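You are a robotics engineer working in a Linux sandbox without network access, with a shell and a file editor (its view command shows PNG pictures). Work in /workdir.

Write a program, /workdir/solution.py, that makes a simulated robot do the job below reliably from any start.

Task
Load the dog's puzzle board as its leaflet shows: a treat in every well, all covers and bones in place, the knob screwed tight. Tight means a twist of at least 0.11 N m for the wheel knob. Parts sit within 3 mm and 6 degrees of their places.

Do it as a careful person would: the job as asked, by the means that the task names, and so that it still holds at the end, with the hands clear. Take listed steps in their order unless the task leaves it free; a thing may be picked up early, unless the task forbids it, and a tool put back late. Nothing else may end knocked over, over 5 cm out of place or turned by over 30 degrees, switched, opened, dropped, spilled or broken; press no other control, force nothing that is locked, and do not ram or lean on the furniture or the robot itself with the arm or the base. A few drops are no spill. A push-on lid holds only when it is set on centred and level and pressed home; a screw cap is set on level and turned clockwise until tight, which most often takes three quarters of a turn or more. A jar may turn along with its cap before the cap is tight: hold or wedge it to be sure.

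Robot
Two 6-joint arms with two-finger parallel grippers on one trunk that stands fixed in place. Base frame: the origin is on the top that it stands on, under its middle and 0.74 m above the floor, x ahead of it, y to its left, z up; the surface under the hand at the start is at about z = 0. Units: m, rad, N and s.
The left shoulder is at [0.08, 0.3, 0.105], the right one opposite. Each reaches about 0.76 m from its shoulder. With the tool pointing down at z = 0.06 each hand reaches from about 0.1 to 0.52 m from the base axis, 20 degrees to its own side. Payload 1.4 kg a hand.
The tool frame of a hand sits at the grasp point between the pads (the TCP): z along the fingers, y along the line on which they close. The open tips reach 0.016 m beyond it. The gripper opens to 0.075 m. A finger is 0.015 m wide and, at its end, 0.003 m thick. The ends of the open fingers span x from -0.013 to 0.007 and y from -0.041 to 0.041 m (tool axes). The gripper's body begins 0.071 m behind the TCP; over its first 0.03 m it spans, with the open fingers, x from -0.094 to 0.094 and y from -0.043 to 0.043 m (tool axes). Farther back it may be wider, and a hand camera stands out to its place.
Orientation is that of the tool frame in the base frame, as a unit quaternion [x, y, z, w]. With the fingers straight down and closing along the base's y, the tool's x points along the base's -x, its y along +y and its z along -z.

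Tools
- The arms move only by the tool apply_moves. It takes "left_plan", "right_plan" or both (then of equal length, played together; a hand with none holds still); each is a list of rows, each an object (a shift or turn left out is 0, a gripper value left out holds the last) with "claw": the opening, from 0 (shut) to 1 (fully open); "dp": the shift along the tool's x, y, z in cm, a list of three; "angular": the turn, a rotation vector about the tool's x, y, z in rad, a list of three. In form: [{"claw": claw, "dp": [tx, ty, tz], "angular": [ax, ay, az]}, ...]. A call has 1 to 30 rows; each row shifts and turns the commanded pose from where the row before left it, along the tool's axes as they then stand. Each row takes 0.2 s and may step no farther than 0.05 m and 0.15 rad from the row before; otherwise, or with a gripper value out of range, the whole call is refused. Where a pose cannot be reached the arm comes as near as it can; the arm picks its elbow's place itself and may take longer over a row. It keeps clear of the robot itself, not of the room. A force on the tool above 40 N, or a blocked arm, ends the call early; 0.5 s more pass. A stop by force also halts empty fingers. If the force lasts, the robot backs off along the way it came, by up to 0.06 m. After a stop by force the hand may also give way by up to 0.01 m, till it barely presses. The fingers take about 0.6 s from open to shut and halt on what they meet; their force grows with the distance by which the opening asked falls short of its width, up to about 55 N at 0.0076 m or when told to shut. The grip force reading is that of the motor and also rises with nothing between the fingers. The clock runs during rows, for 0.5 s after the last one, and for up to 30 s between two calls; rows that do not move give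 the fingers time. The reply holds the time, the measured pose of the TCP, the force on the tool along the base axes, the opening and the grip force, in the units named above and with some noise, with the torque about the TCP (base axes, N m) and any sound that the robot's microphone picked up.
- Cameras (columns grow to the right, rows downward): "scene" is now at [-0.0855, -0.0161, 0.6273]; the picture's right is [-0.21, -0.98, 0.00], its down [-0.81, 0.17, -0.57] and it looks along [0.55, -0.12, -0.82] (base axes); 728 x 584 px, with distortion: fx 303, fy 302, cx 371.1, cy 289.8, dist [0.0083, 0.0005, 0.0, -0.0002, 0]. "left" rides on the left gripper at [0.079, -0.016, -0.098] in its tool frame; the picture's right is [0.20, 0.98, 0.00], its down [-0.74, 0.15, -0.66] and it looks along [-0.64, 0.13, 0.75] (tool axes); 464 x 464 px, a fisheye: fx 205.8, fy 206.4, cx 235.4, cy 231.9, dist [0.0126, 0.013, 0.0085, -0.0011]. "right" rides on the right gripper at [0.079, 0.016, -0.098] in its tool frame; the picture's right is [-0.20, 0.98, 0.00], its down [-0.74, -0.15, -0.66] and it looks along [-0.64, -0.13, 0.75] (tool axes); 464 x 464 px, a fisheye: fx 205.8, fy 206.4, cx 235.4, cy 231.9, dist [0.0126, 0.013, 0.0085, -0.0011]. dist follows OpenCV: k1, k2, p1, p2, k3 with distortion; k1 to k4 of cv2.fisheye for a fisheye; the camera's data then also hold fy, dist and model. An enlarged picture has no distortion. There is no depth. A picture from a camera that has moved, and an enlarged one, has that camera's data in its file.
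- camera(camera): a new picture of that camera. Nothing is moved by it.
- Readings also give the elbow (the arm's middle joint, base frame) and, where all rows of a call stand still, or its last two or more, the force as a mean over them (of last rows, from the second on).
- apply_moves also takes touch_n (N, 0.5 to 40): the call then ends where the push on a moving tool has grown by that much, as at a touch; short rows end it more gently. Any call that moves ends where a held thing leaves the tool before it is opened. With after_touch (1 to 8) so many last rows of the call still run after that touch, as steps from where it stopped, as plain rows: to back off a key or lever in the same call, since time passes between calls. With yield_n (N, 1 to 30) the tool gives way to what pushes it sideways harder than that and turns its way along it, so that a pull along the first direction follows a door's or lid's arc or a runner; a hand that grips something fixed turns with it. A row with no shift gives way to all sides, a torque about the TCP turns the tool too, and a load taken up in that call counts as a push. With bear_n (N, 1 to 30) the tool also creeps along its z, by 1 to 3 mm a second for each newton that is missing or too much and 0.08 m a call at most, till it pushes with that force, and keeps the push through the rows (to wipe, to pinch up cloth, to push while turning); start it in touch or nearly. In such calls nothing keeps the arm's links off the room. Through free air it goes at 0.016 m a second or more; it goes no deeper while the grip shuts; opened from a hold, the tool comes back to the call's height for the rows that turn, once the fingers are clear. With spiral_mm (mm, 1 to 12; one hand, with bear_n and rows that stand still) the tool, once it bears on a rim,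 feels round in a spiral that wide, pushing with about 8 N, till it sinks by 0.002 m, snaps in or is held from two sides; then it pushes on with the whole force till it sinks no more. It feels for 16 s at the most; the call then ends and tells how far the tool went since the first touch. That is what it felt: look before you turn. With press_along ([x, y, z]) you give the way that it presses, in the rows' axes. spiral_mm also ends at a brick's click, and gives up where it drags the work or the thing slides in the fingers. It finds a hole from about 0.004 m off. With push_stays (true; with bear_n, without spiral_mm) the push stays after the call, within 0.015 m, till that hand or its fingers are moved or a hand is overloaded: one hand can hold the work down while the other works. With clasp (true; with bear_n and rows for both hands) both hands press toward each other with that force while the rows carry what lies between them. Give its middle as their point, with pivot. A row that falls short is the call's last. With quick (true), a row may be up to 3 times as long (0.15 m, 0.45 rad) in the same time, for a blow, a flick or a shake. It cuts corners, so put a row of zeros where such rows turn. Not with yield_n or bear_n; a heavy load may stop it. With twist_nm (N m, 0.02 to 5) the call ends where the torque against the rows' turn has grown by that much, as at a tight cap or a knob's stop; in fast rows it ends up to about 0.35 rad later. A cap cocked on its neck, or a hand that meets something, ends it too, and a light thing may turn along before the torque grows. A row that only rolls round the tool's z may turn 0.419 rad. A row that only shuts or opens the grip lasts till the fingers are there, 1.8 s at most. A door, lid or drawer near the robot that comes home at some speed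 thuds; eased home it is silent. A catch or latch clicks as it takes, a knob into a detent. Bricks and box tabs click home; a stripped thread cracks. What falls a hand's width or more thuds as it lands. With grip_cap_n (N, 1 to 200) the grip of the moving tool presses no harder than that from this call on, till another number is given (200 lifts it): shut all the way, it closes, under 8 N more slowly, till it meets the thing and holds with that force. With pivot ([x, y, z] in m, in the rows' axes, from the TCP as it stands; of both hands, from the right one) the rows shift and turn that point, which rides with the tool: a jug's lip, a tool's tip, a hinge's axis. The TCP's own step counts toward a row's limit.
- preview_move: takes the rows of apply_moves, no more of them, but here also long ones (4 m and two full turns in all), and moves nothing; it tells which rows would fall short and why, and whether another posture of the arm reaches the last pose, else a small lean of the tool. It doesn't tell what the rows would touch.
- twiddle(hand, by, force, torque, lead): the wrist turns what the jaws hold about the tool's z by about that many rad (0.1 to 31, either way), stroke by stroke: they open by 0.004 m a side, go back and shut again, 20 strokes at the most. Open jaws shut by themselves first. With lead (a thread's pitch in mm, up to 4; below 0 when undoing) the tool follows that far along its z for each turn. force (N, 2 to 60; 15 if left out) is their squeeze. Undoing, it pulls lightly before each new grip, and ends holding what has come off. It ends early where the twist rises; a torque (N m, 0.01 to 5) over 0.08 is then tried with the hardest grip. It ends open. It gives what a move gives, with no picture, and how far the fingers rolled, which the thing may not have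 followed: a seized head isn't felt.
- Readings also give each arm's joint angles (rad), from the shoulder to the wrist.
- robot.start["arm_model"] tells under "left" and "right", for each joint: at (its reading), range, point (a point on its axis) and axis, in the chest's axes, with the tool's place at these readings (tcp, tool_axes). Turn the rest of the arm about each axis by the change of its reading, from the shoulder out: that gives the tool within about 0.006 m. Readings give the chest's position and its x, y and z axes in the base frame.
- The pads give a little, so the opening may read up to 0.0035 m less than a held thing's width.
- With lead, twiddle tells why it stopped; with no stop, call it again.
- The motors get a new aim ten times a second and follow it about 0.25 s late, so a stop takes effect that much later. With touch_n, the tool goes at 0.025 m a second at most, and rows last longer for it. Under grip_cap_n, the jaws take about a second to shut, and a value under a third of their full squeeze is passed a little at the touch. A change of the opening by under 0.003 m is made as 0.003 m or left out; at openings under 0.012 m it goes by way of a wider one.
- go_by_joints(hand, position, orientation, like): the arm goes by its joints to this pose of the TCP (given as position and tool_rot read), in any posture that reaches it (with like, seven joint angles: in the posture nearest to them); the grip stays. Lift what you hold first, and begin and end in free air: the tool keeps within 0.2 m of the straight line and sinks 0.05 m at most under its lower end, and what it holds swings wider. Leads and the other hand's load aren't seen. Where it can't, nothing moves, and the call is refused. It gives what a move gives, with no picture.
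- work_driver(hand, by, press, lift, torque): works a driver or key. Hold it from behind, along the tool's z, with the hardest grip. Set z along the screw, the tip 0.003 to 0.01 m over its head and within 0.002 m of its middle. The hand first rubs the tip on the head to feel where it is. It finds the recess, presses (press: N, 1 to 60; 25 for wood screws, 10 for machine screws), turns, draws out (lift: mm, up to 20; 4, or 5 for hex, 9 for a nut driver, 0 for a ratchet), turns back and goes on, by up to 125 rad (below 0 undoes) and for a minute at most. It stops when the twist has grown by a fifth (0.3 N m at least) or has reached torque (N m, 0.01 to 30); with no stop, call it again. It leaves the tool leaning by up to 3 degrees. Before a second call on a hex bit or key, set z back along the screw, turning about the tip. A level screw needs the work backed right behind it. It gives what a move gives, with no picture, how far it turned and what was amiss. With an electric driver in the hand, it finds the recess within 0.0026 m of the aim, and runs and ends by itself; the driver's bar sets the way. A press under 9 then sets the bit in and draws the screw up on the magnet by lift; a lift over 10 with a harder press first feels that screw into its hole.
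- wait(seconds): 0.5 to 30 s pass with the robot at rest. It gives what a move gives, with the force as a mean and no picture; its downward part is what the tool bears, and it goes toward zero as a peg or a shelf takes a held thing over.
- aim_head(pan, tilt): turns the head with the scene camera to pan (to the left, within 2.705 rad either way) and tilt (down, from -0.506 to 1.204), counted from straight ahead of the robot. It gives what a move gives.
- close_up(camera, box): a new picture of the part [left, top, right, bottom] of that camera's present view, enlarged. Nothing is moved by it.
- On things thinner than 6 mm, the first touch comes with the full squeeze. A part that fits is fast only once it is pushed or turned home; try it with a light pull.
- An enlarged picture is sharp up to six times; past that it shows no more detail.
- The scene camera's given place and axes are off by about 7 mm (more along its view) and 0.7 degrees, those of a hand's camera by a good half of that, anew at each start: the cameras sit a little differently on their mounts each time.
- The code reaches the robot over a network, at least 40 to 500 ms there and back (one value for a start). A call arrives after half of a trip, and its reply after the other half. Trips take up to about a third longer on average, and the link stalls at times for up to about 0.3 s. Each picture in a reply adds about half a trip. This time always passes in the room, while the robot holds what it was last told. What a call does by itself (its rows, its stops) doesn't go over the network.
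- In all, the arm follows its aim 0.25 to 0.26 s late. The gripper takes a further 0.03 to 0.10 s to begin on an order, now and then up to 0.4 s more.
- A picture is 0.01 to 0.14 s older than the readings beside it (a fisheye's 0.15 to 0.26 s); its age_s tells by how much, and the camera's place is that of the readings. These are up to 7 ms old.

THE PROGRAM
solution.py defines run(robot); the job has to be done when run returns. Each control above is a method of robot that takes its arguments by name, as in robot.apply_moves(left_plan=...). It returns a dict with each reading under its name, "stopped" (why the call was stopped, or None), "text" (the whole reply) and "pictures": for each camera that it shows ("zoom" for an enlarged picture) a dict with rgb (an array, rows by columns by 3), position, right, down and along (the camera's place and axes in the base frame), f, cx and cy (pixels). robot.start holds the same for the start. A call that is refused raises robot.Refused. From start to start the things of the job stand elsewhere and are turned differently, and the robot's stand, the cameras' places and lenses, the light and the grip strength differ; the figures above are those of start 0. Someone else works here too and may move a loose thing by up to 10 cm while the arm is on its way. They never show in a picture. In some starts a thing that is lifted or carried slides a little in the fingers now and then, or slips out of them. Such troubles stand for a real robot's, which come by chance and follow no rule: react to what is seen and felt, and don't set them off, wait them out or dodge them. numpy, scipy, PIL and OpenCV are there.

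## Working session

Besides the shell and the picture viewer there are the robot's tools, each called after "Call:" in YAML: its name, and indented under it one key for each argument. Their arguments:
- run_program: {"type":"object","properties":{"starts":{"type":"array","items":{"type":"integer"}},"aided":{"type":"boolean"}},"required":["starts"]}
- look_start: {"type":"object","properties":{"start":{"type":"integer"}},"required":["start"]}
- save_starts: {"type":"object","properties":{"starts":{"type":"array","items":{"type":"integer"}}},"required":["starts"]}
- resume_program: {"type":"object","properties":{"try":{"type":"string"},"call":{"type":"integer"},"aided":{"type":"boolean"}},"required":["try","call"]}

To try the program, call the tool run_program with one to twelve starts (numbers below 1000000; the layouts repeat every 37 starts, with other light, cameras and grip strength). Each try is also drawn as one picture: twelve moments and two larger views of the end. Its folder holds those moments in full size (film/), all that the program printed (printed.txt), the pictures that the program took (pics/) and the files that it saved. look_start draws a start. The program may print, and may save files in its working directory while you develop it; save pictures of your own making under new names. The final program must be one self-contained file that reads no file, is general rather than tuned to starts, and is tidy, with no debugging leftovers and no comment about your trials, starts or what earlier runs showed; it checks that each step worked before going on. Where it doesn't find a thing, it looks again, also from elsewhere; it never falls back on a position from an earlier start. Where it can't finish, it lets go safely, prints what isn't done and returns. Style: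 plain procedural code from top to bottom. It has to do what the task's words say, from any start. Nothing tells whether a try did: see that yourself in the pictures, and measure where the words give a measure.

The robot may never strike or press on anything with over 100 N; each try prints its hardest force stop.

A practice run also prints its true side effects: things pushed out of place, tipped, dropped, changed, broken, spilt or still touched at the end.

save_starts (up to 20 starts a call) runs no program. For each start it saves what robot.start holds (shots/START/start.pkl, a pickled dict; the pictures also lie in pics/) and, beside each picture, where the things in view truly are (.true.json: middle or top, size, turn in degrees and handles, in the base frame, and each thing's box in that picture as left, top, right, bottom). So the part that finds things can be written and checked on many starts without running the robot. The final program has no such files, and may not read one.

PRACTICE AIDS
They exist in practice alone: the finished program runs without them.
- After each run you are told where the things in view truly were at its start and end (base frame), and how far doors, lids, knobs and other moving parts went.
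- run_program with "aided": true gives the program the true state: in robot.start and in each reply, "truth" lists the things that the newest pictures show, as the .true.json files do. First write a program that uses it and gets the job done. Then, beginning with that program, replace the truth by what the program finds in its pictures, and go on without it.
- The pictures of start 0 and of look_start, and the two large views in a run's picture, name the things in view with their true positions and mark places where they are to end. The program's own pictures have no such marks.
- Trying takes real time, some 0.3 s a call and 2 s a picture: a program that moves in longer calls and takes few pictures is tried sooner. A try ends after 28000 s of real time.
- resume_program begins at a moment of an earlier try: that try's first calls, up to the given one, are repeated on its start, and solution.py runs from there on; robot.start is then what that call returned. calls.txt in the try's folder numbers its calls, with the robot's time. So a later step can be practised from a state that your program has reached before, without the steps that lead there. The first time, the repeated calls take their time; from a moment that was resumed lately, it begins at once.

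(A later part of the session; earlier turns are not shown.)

View /workdir/pics/show.png

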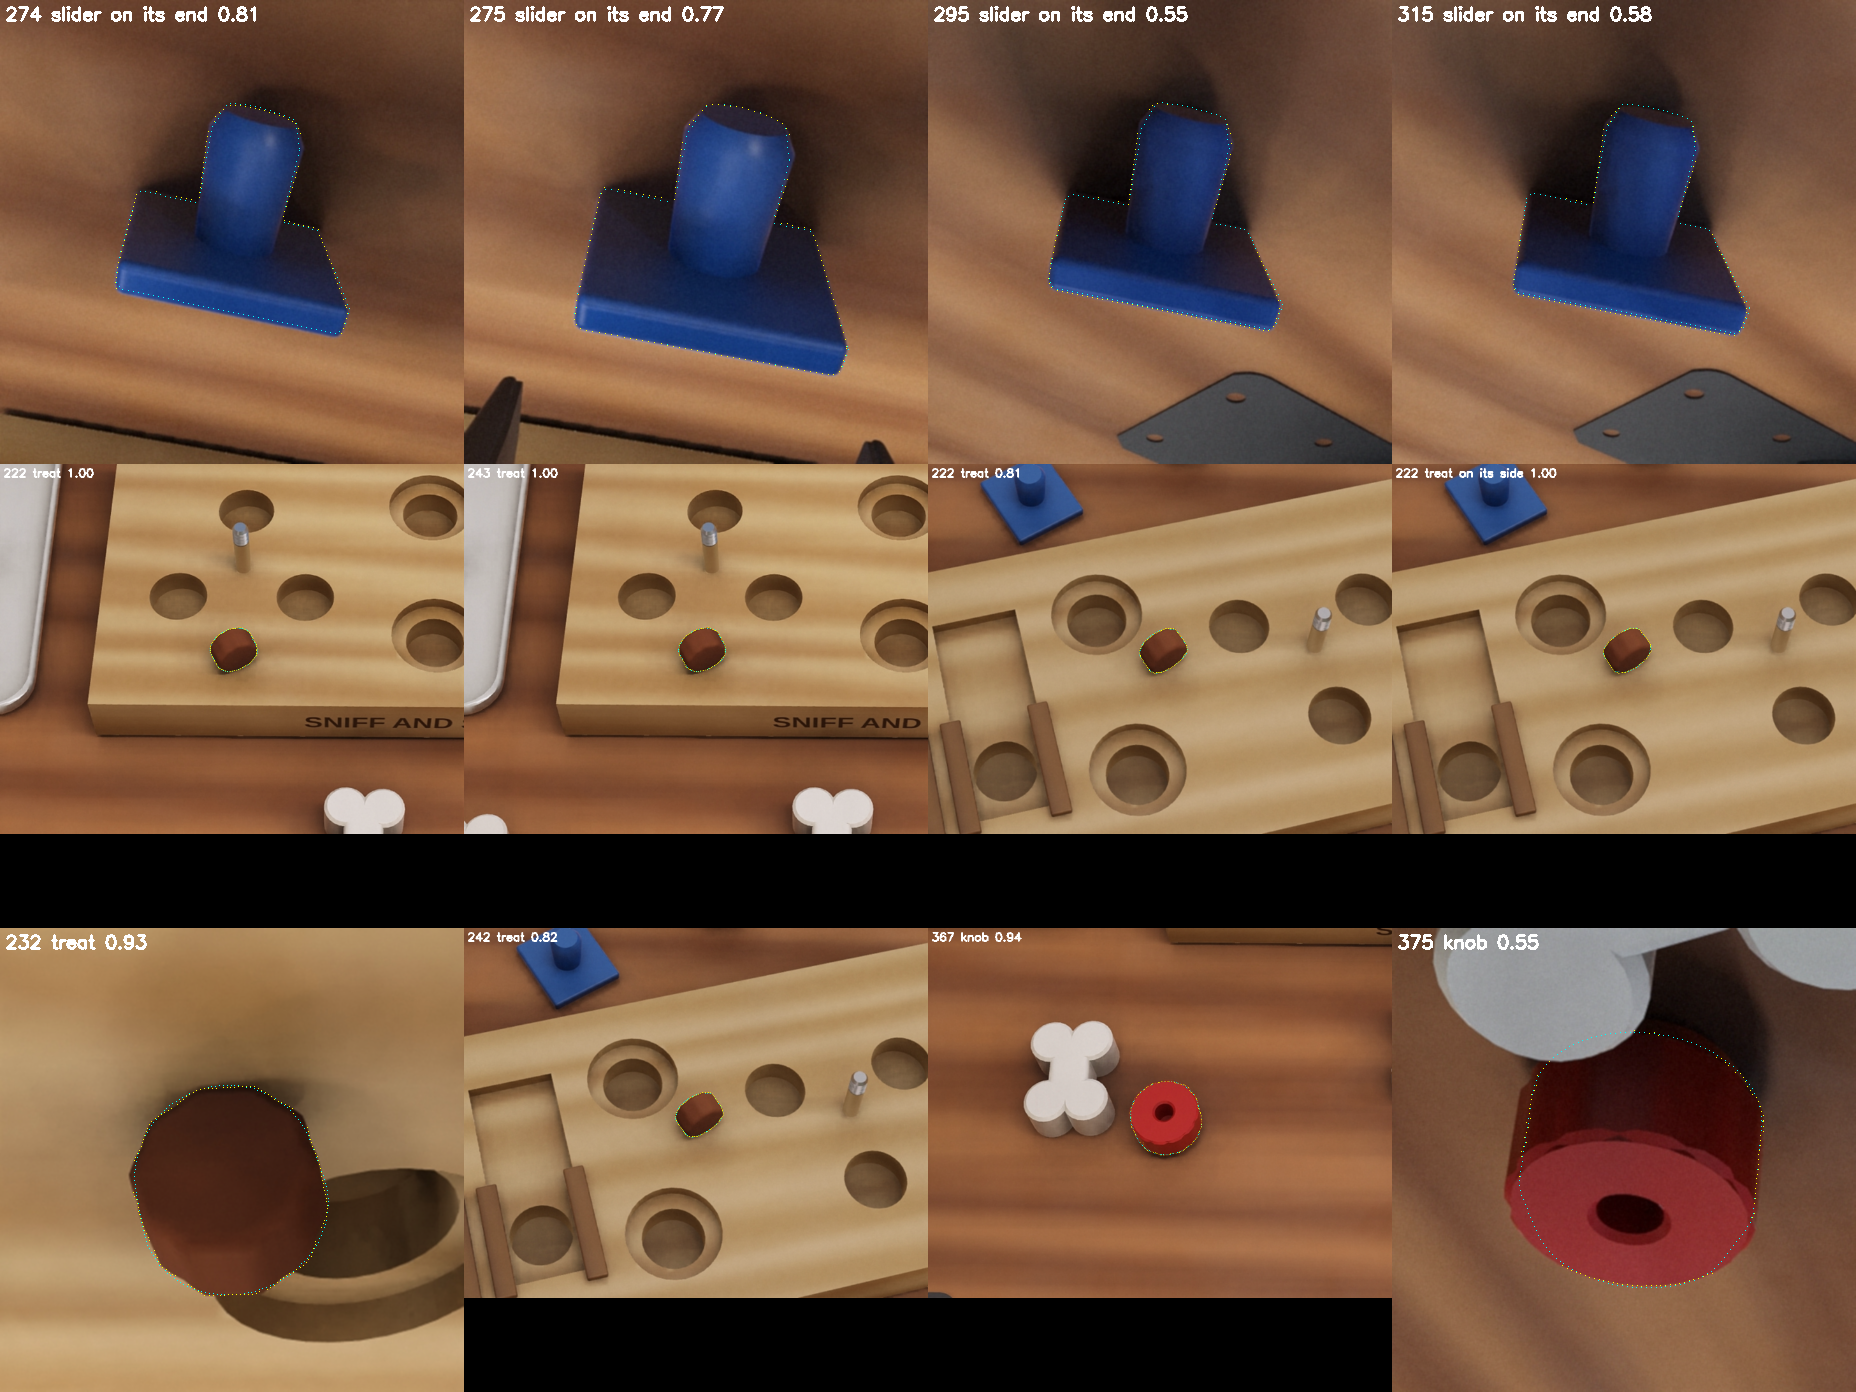

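```bash
cd /workdir && ls && wc -l src/*.py && cat build.sh && cat resume.sh && cat dev/ed.py && cat src/a_base.py
```

```text
build.sh
dev
pics
resume.sh
runs
shots
solution.py
src
start0
tools_layout.py
   326 src/a_base.py
   552 src/b_vision.py
   286 src/c_motion.py
   368 src/d_look.py
   635 src/e_task.py
  2167 total
#!/bin/bash
# build.sh [final] [extra file]
cd /workdir
if [ "$1" = final ]; then cat src/[a-z]_*.py | grep -v '#DBG$' > solution.py; else cat src/[a-z]_*.py $1 > solution.py; fi
python -m pyflakes solution.py 2>/dev/null; python -c "import ast;ast.parse(open('solution.py').read())"; wc -l solution.py
#!/bin/bash
# resume.sh run call [extra file]
cd /workdir; ./build.sh $3
python - "$1" "$2" <<'PY'
import sys,base64
b=base64.b64encode(open(f'runs/{sys.argv[1]}/states/{sys.argv[2]}','rb').read()).decode()
s=open('solution.py').read().replace('RESUME = None  #DBG',f'RESUME = "{b}"  #DBG'); open('solution.py','w').write(s); print(len(b))
PY
A,B,C,D,E_=['/workdir/src/'+n for n in ('a_base.py','b_vision.py','c_motion.py','d_look.py','e_task.py')]
def sub(f,a,b,n=1):
    s=open(f).read(); assert s.count(a)>=1,(f,a)
    if n==1: assert s.count(a)==1,('many',f,a)
    open(f,'w').write(s.replace(a,b))
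def between(f,a,b,new):
    s=open(f).read(); i=s.index(a); j=s.index(b,i+1) if b else len(s); open(f,'w').write(s[:i]+new+s[j:])
"""Loads the dog's puzzle board in the leaflet's order: treats, wheel, knob, cups, sliders, bones.

The head camera finds the board and the parts. Each arm learns the error of its own readings
by looking at the board. Every part is measured with the hand camera before it is gripped,
again in the fingers above its place, and once more after it has been let go.

Poses are 4 x 4 matrices, lengths are in m. The board's frame lies in the middle of its top,
x from the wheel to the sliders, y the way the sliders are pushed. A part's frame lies in the
middle of its underside.
"""
import cv2
import numpy as np
from scipy import ndimage
from scipy.optimize import least_squares
from scipy.spatial.transform import Rotation
import os, pickle, time  #DBG

MM = 0.001
DEG = np.pi / 180
HANDS = ('left', 'right')
SIDE = {'left': 1.0, 'right': -1.0}

# The board and the tray.
BOARD_HALF = np.array([165, 85]) * MM
BOARD_TOP = 33 * MM
POST = np.array([-92, 0]) * MM
POST_TOP = 34 * MM
RECESS = 7 * MM
RAIL_TOP = 3.4 * MM
WELL_RADIUS = 15 * MM
WHEEL_WELLS = [POST + 38 * MM * np.array([np.cos(a), np.sin(a)]) for a in (90 * DEG, 210 * DEG, 330 * DEG)]
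SEATS = [np.array([8, y]) * MM for y in (42, -42)]
TRACKS = [68 * MM, 126 * MM]
SLIDER_WELLS = [np.array([x, 26 * MM]) for x in TRACKS]
WELLS = [(well, 14 * MM) for well in WHEEL_WELLS] + [(well, 21 * MM) for well in SEATS + SLIDER_WELLS]
TRACK_MOUTH = -27 * MM
TRACK_END = 26.5 * MM
KNOB_ON = 30.5 * MM
KNOB_HOME = 23 * MM
THREAD_PITCH = 1.25 * MM
TIGHT = 0.2
TRAY_HALF = np.array([100, 95]) * MM
TRAY_FLOOR = 4 * MM
TRAY_RIM = 10 * MM

# The parts. radius and height bound a part, and rough is how far its outline may stray. width is what
# the fingers hold, tip how far above its underside their ends then lie, and force their squeeze.
# period is the turn that leaves it the same (0: round).
PARTS = {
    'treat': dict(count=7, radius=11 * MM, height=12 * MM, rough=0.5 * MM, width=21.5 * MM, tip=4.5 * MM, force=6, period=0),
    'wheel': dict(count=1, radius=62 * MM, height=22 * MM, rough=0.3 * MM, width=26 * MM, tip=9 * MM, force=25, period=2 * np.pi),
    'knob': dict(count=1, radius=16 * MM, height=21 * MM, rough=0.5 * MM, width=31 * MM, tip=4 * MM, force=20, period=0),
    'cup': dict(count=2, radius=22 * MM, height=41 * MM, rough=0.2 * MM, width=40 * MM, tip=18 * MM, force=12, period=0),
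    'slider': dict(count=2, radius=30 * MM, height=27 * MM, rough=0.25 * MM, width=16 * MM, tip=14 * MM, force=20, period=np.pi),
    'bone': dict(count=2, radius=28 * MM, height=22 * MM, rough=0.25 * MM, width=50 * MM, tip=11.5 * MM, force=20, period=np.pi),
}
SORTS = tuple(PARTS)

# How a part may lie when it has fallen over: turned about its z and then tipped about y by these degrees.
# It is pinched across y at this point of its own frame, where it has this width, in mm.
FALLS = {
    'treat on its side': (0, 90, (0, 0, 7), 21.5),
    'knob on its side': (0, 90, (0, 0, 8), 31),
    'knob on its head': (0, 180, (0, 0, 7), 31),
    'cup on its side': (0, 98, (0, 0, 19), 41),
    'cup on its head': (0, 180, (0, 0, 8), 43),
    'slider on its side': (0, 121, (0, 0, 3), 45.5),
    'slider on its end': (90, 127, (0, 0, 3), 40),
    'bone on its side': (0, 90, (0, 0, 11), 50),
    'bone on its end': (90, 90, (0, 14, 11), 39),
}

# The share of a part's outline that has to fit a picture, and the share that leaves no doubt.
GOOD_FIT = 0.5
CLOSE_FIT = 0.7

# The arms.
FOOT = {hand: np.array([0.06, 0.3 * SIDE[hand], 0.105]) for hand in HANDS}
JOINT_LOW = np.array([-2.5, -1.535, 0.55, -1.535, -1.535, -2.059])
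JOINT_HIGH = np.array([2.5, 2.059, 3.054, 1.535, 1.535, 2.059])
PARKED = np.array([0.0, -0.6, 1.3, 1.0, 0.0, 0.0])
RAISED = np.array([0.0, 0.0, 1.3, 1.4, 0.0, 0.0])
DRAWN_IN = np.array([0.0, 1.7, 1.44])
WRIST_TO_TCP = np.array([44, 0, 166.3]) * MM
FINGER_END = 16 * MM
FULL_OPENING = 75 * MM

# A finger's sections in mm: z, from x, to x, thickness.
FINGER = ((16, -7, 6, 3), (8, -13, 7, 4), (0, -19, 7, 5), (-10, -26, 8, 6), (-20, -33, 8, 8), (-45, -52, 8, 18))

# The balls that the robot keeps off its own body, in mm: x, y, z in the tool's frame, and radius.
HAND_BALLS = np.array([(x, side * y, z, radius) for side in (-1, 1) for x, y, z, radius in (
    (-6, 38, -8, 26), (-48, 43, -35, 22), (-79, 52, -73, 25), (-79, 0, -73, 25), (0, 60, -62, 18),
    (86, 12, -121, 25), (-42, 0, -165, 38), (-52, 53, -235, 43))])

# The part of the table that is searched and mapped.
MAP_X, MAP_Y, MAP_CELL = (0.0, 0.75), (-0.8, 0.8), 5 * MM


class Unfinished(Exception):
    """The job can't be taken any further."""


def log(*words):  #DBG
    with open('log.txt', 'a') as f, np.printoptions(suppress=True, linewidth=250):  #DBG
        print(*[np.round(w, 2) if isinstance(w, (np.ndarray, float)) else w for w in words], file=f)  #DBG
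def keep(S, tag, pic, **more):  #DBG
    raw = dict(pic['raw']); raw['rgb'] = cv2.imencode('.jpg', raw['rgb'], [cv2.IMWRITE_JPEG_QUALITY, 97, cv2.IMWRITE_JPEG_SAMPLING_FACTOR, cv2.IMWRITE_JPEG_SAMPLING_FACTOR_444])[1]  #DBG
    with open('kept.pkl', 'ab') as f: pickle.dump(dict(tag=tag, raw=raw, gains=pic['gains'], pose=pic['pose'], board_pose=pic.get('board_pose'), near_fingers=pic.get('near_fingers'), hand=pic.get('hand'), opening=pic.get('opening'), tool=pic.get('tool'), n=pic['n'], time=S['now']['time_s'], **more), f)  #DBG
    log('        [', tag, pic['n'], ']') if tag in ('held', 'check', 'near', 'spot') and more.get('fit', 1) < 0.65 else None  #DBG
def versus(S, kind, T):  #DBG
    things = [t for t in S['now'].get('truth', []) if t['name'].endswith(kind.split()[0])]  #DBG
    if not things: return np.r_[T[:3, 3] / MM, yaw_of(T) / DEG].round(1)  #DBG
    t = min(things, key=lambda t: distance(T[:2, 3], t['centre']))  #DBG
    z = BOARD_TOP if kind == 'board' else t['foot_top_z'][0]  #DBG
    return 'vs ' + str(np.r_[(T[:3, 3] - [*t['centre'][:2], z]) / MM, wrap(yaw_of(T) - t['yaw'] * DEG, PARTS.get(kind, {'period': 2 * np.pi})['period']) / DEG].round(1).tolist())  #DBG
def resumed(S):  #DBG
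    import zlib, base64; old = pickle.loads(zlib.decompress(base64.b64decode(RESUME))); old.pop('places', None); S.update(old)  #DBG
    for part in S['parts']:  #DBG
        if part['place']: part['place'] = next(p for p in S['places'] if p['name'] == part['place']['name'])  #DBG
        if part['place'] and part['kind'] == 'knob': S['tight'] = True  #DBG
RESUME = None  #DBG
def checkpoint(S, name):  #DBG
    n = S['calls'] + S['pics'] + 1; log(name, 'time', S['now']['time_s'], 'call', n)  #DBG
    state = {k: v for k, v in S.items() if k not in ('robot', 'now', 'lenses')}  #DBG
    state['now'] = {k: v for k, v in S['now'].items() if k != 'pictures'}  #DBG
    state['lenses'] = {k: {**v, 'rgb': np.broadcast_to(np.uint8(0), v['rgb'].shape)} for k, v in S['lenses'].items()}  #DBG
    import zlib; os.makedirs('states', exist_ok=True); open(f'states/{n}', 'wb').write(zlib.compress(pickle.dumps(state)))  #DBG
#DBG
#DBG
# ---------------------------------------------------------------- geometry

def rx(a):
    c, s = np.cos(a), np.sin(a)
    return np.array([[1, 0, 0], [0, c, -s], [0, s, c]])


def ry(a):
    c, s = np.cos(a), np.sin(a)
    return np.array([[c, 0, s], [0, 1, 0], [-s, 0, c]])


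def rz(a):
    c, s = np.cos(a), np.sin(a)
    return np.array([[c, -s, 0], [s, c, 0], [0, 0, 1]])


def pose(rotation, position):
    T = np.eye(4)
    T[:3, :3] = rotation
    T[:3, 3] = position
    return T


def shift(x, y, z):
    return pose(np.eye(3), [x, y, z])


def raised(T, height):
    return shift(0, 0, height) @ T


def upright(xy, z, yaw=0.0):
    return pose(rz(yaw), [xy[0], xy[1], z])


def turned(T, angle):
    return T @ upright((0, 0), 0, angle)


def inv(T):
    return pose(T[:3, :3].T, -T[:3, :3].T @ T[:3, 3])


def apply(T, points):
    return points @ T[:3, :3].T + T[:3, 3]


def spread_out(poses, points):
    """The same points at each of many poses."""
    return points @ np.swapaxes(poses[:, :3, :3], 1, 2) + poses[:, None, :3, 3]


def local(T, xy):
    """Level places in the frame of an upright pose."""
    return (xy - T[:2, 3]) @ T[:2, :2]


def twist(v):
    """The pose of a shift v[:3] and a rotation vector v[3:]."""
    return pose(cv2.Rodrigues(np.array(v[3:], float))[0], v[:3])


def untwist(T):
    return np.r_[T[:3, 3], Rotation.from_matrix(T[:3, :3]).as_rotvec()]


def yaw_of(T):
    return np.arctan2(T[1, 0] - T[0, 1], T[0, 0] + T[1, 1])


def lean_of(T):
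    return np.arccos(np.clip(T[2, 2], -1, 1))


def wrap(angle, period=2 * np.pi):
    return (angle + period / 2) % period - period / 2 if period else 0.0


def apart(A, B):
    """The level distance between two poses."""
    return float(np.hypot(*(A[:2, 3] - B[:2, 3])))


def distance(xy, centre):
    return np.hypot(xy[..., 0] - centre[0], xy[..., 1] - centre[1])


def ramp(value, zero, one):
    return np.clip((value - zero) / (one - zero), 0, 1)


def ring(radius, z=0.0, centre=(0.0, 0.0), count=48):
    a = np.arange(count) * 2 * np.pi / count
    return np.c_[centre[0] + radius * np.cos(a), centre[1] + radius * np.sin(a), np.full(count, z)]


def box(x, y, z):
    return np.array([[a, b, c] for a in x for b in y for c in z], float)


# ---------------------------------------------------------------- arm model

def links(hand, q, flaws=np.zeros(7)):
    """The joints as (point, axis) and the tool's pose. flaws: small tilts and link length errors."""
    R = rx(flaws[0]) @ ry(flaws[1]) @ rz(q[0])
    p = FOOT[hand] + R @ [0.02, 0, 0]
    joints = [(FOOT[hand], R[:, 2]), (p, R[:, 1])]
    R = R @ rx(flaws[2]) @ ry(q[1])
    p = p + R @ [0, 0, 0.264 + flaws[3]]
    joints.append((p, R[:, 1]))
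    R = R @ rx(flaws[4]) @ ry(q[2])
    p = p + R @ [-0.06, 0, 0.245 + flaws[5]]
    joints.append((p, R[:, 1]))
    R = R @ ry(q[3])
    p = p + R @ [0, 0, 0.074]
    joints.append((p, R[:, 0]))
    R = R @ rx(q[4]) @ ry(flaws[6]) @ rz(q[5])
    joints.append((p, R[:, 2]))
    return joints, pose(R, p + R @ WRIST_TO_TCP)


def forward(hand, q):
    return links(hand, q)[1]


def backward(hand, T):
    """The joint angles of one or many tool poses, elbow up; out of reach gives a straight elbow."""
    R = T[..., :3, :3]
    x, y, z = np.moveaxis(T[..., :3, 3] - R @ WRIST_TO_TCP - FOOT[hand], -1, 0)
    swing = np.arctan2(y, x)
    c, s = np.cos(swing), np.sin(swing)
    beside = c[..., None] * R[..., 1, :] - s[..., None] * R[..., 0, :]
    pitch = np.arctan2(c * R[..., 0, 2] + s * R[..., 1, 2], R[..., 2, 2]) % (2 * np.pi)
    r = np.hypot(x, y) - 0.02 - 0.074 * np.sin(pitch)
    z = z - 0.074 * np.cos(pitch)
    upper, fore = 0.264, np.hypot(0.06, 0.245)
    bend = np.arccos(np.clip((r * r + z * z - upper ** 2 - fore ** 2) / (2 * upper * fore), -1, 1))
    shoulder = np.arctan2(r, z) - np.arctan2(fore * np.sin(bend), upper + fore * np.cos(bend))
    elbow = bend + np.arctan2(0.06, 0.245)
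    return np.stack([swing, shoulder, elbow, pitch - shoulder - elbow,
                     -np.arcsin(np.clip(beside[..., 2], -1, 1)), np.arctan2(beside[..., 0], beside[..., 1])], -1)


def joint_room(q):
    """How far the tightest joint is from its end."""
    return np.minimum(q - JOINT_LOW, JOINT_HIGH - q).min(-1)


# An arm's errors: 6 joint offsets, 4 joint compliances, 7 flaws, 6 for the camera's mount.
ERRORS_MEAN = np.r_[np.zeros(6), np.array([0.02, 0.09, 0.7, 0.7]) * DEG, 0, -0.012, np.zeros(11)]
ERRORS_SPREAD = np.r_[np.array([1.5, 1.0, 1.0, 3, 3, 3]) * DEG, np.array([0.03, 0.06, 0.25, 0.2]) * DEG,
                      0.005, 0.007, 0.004, 0.001, 0.003, 0.0015, 0.003, [0.005] * 3, [0.5 * DEG] * 3]


def loads(hand, q):
    """The torque of the arm's weight on the four joints that bend under it."""
    joints, tool = links(hand, q)
    p = [point for point, _ in joints]
    masses = np.array([1.2, 1.0, 0.85, 0.7])
    centres = np.array([(p[1] + p[2]) / 2, (p[2] + p[3]) / 2, 0.25 * p[3] + 0.75 * p[4],
                        apply(tool, np.array([-0.03, 0, -0.09]))])
    torques = []
    for k, (point, axis) in enumerate(joints[1:5]):
        arm = masses[k:] @ (centres[k:] - point)
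        torques.append(9.8 * (arm[0] * axis[1] - arm[1] * axis[0]))
    return np.array(torques)


def true_tool(hand, errors, q, load=None):
    """Where the tool truly is when the joints read q."""
    bent = q + errors[:6]
    bent[1:5] += errors[6:10] * (loads(hand, q) if load is None else load)
    return links(hand, bent, errors[10:17])[1]


def mount(hand, errors):
    """The hand camera's pose in the tool's frame."""
    s = SIDE[hand]
    along, right = np.array([-0.6427, 0.1336 * s, 0.7544]), np.array([0.2029 * s, 0.9792, 0])
    axes = Rotation.from_matrix(np.c_[right, np.cross(along, right), along]).as_matrix()
    return pose(axes, [0.0785, -0.016 * s, -0.098]) @ twist(errors[17:])


def joints_for(S, hand, T, rounds=3):
    """The joint readings at which the tool truly has the pose T."""
    errors = S['errors'][hand]
    wanted = backward(hand, T)
    q = wanted - errors[:6]
    for _ in range(rounds):
        if q[2] < JOINT_LOW[2] - 0.15:
            break
        q = q + wanted - backward(hand, true_tool(hand, errors, q))
    return q
```

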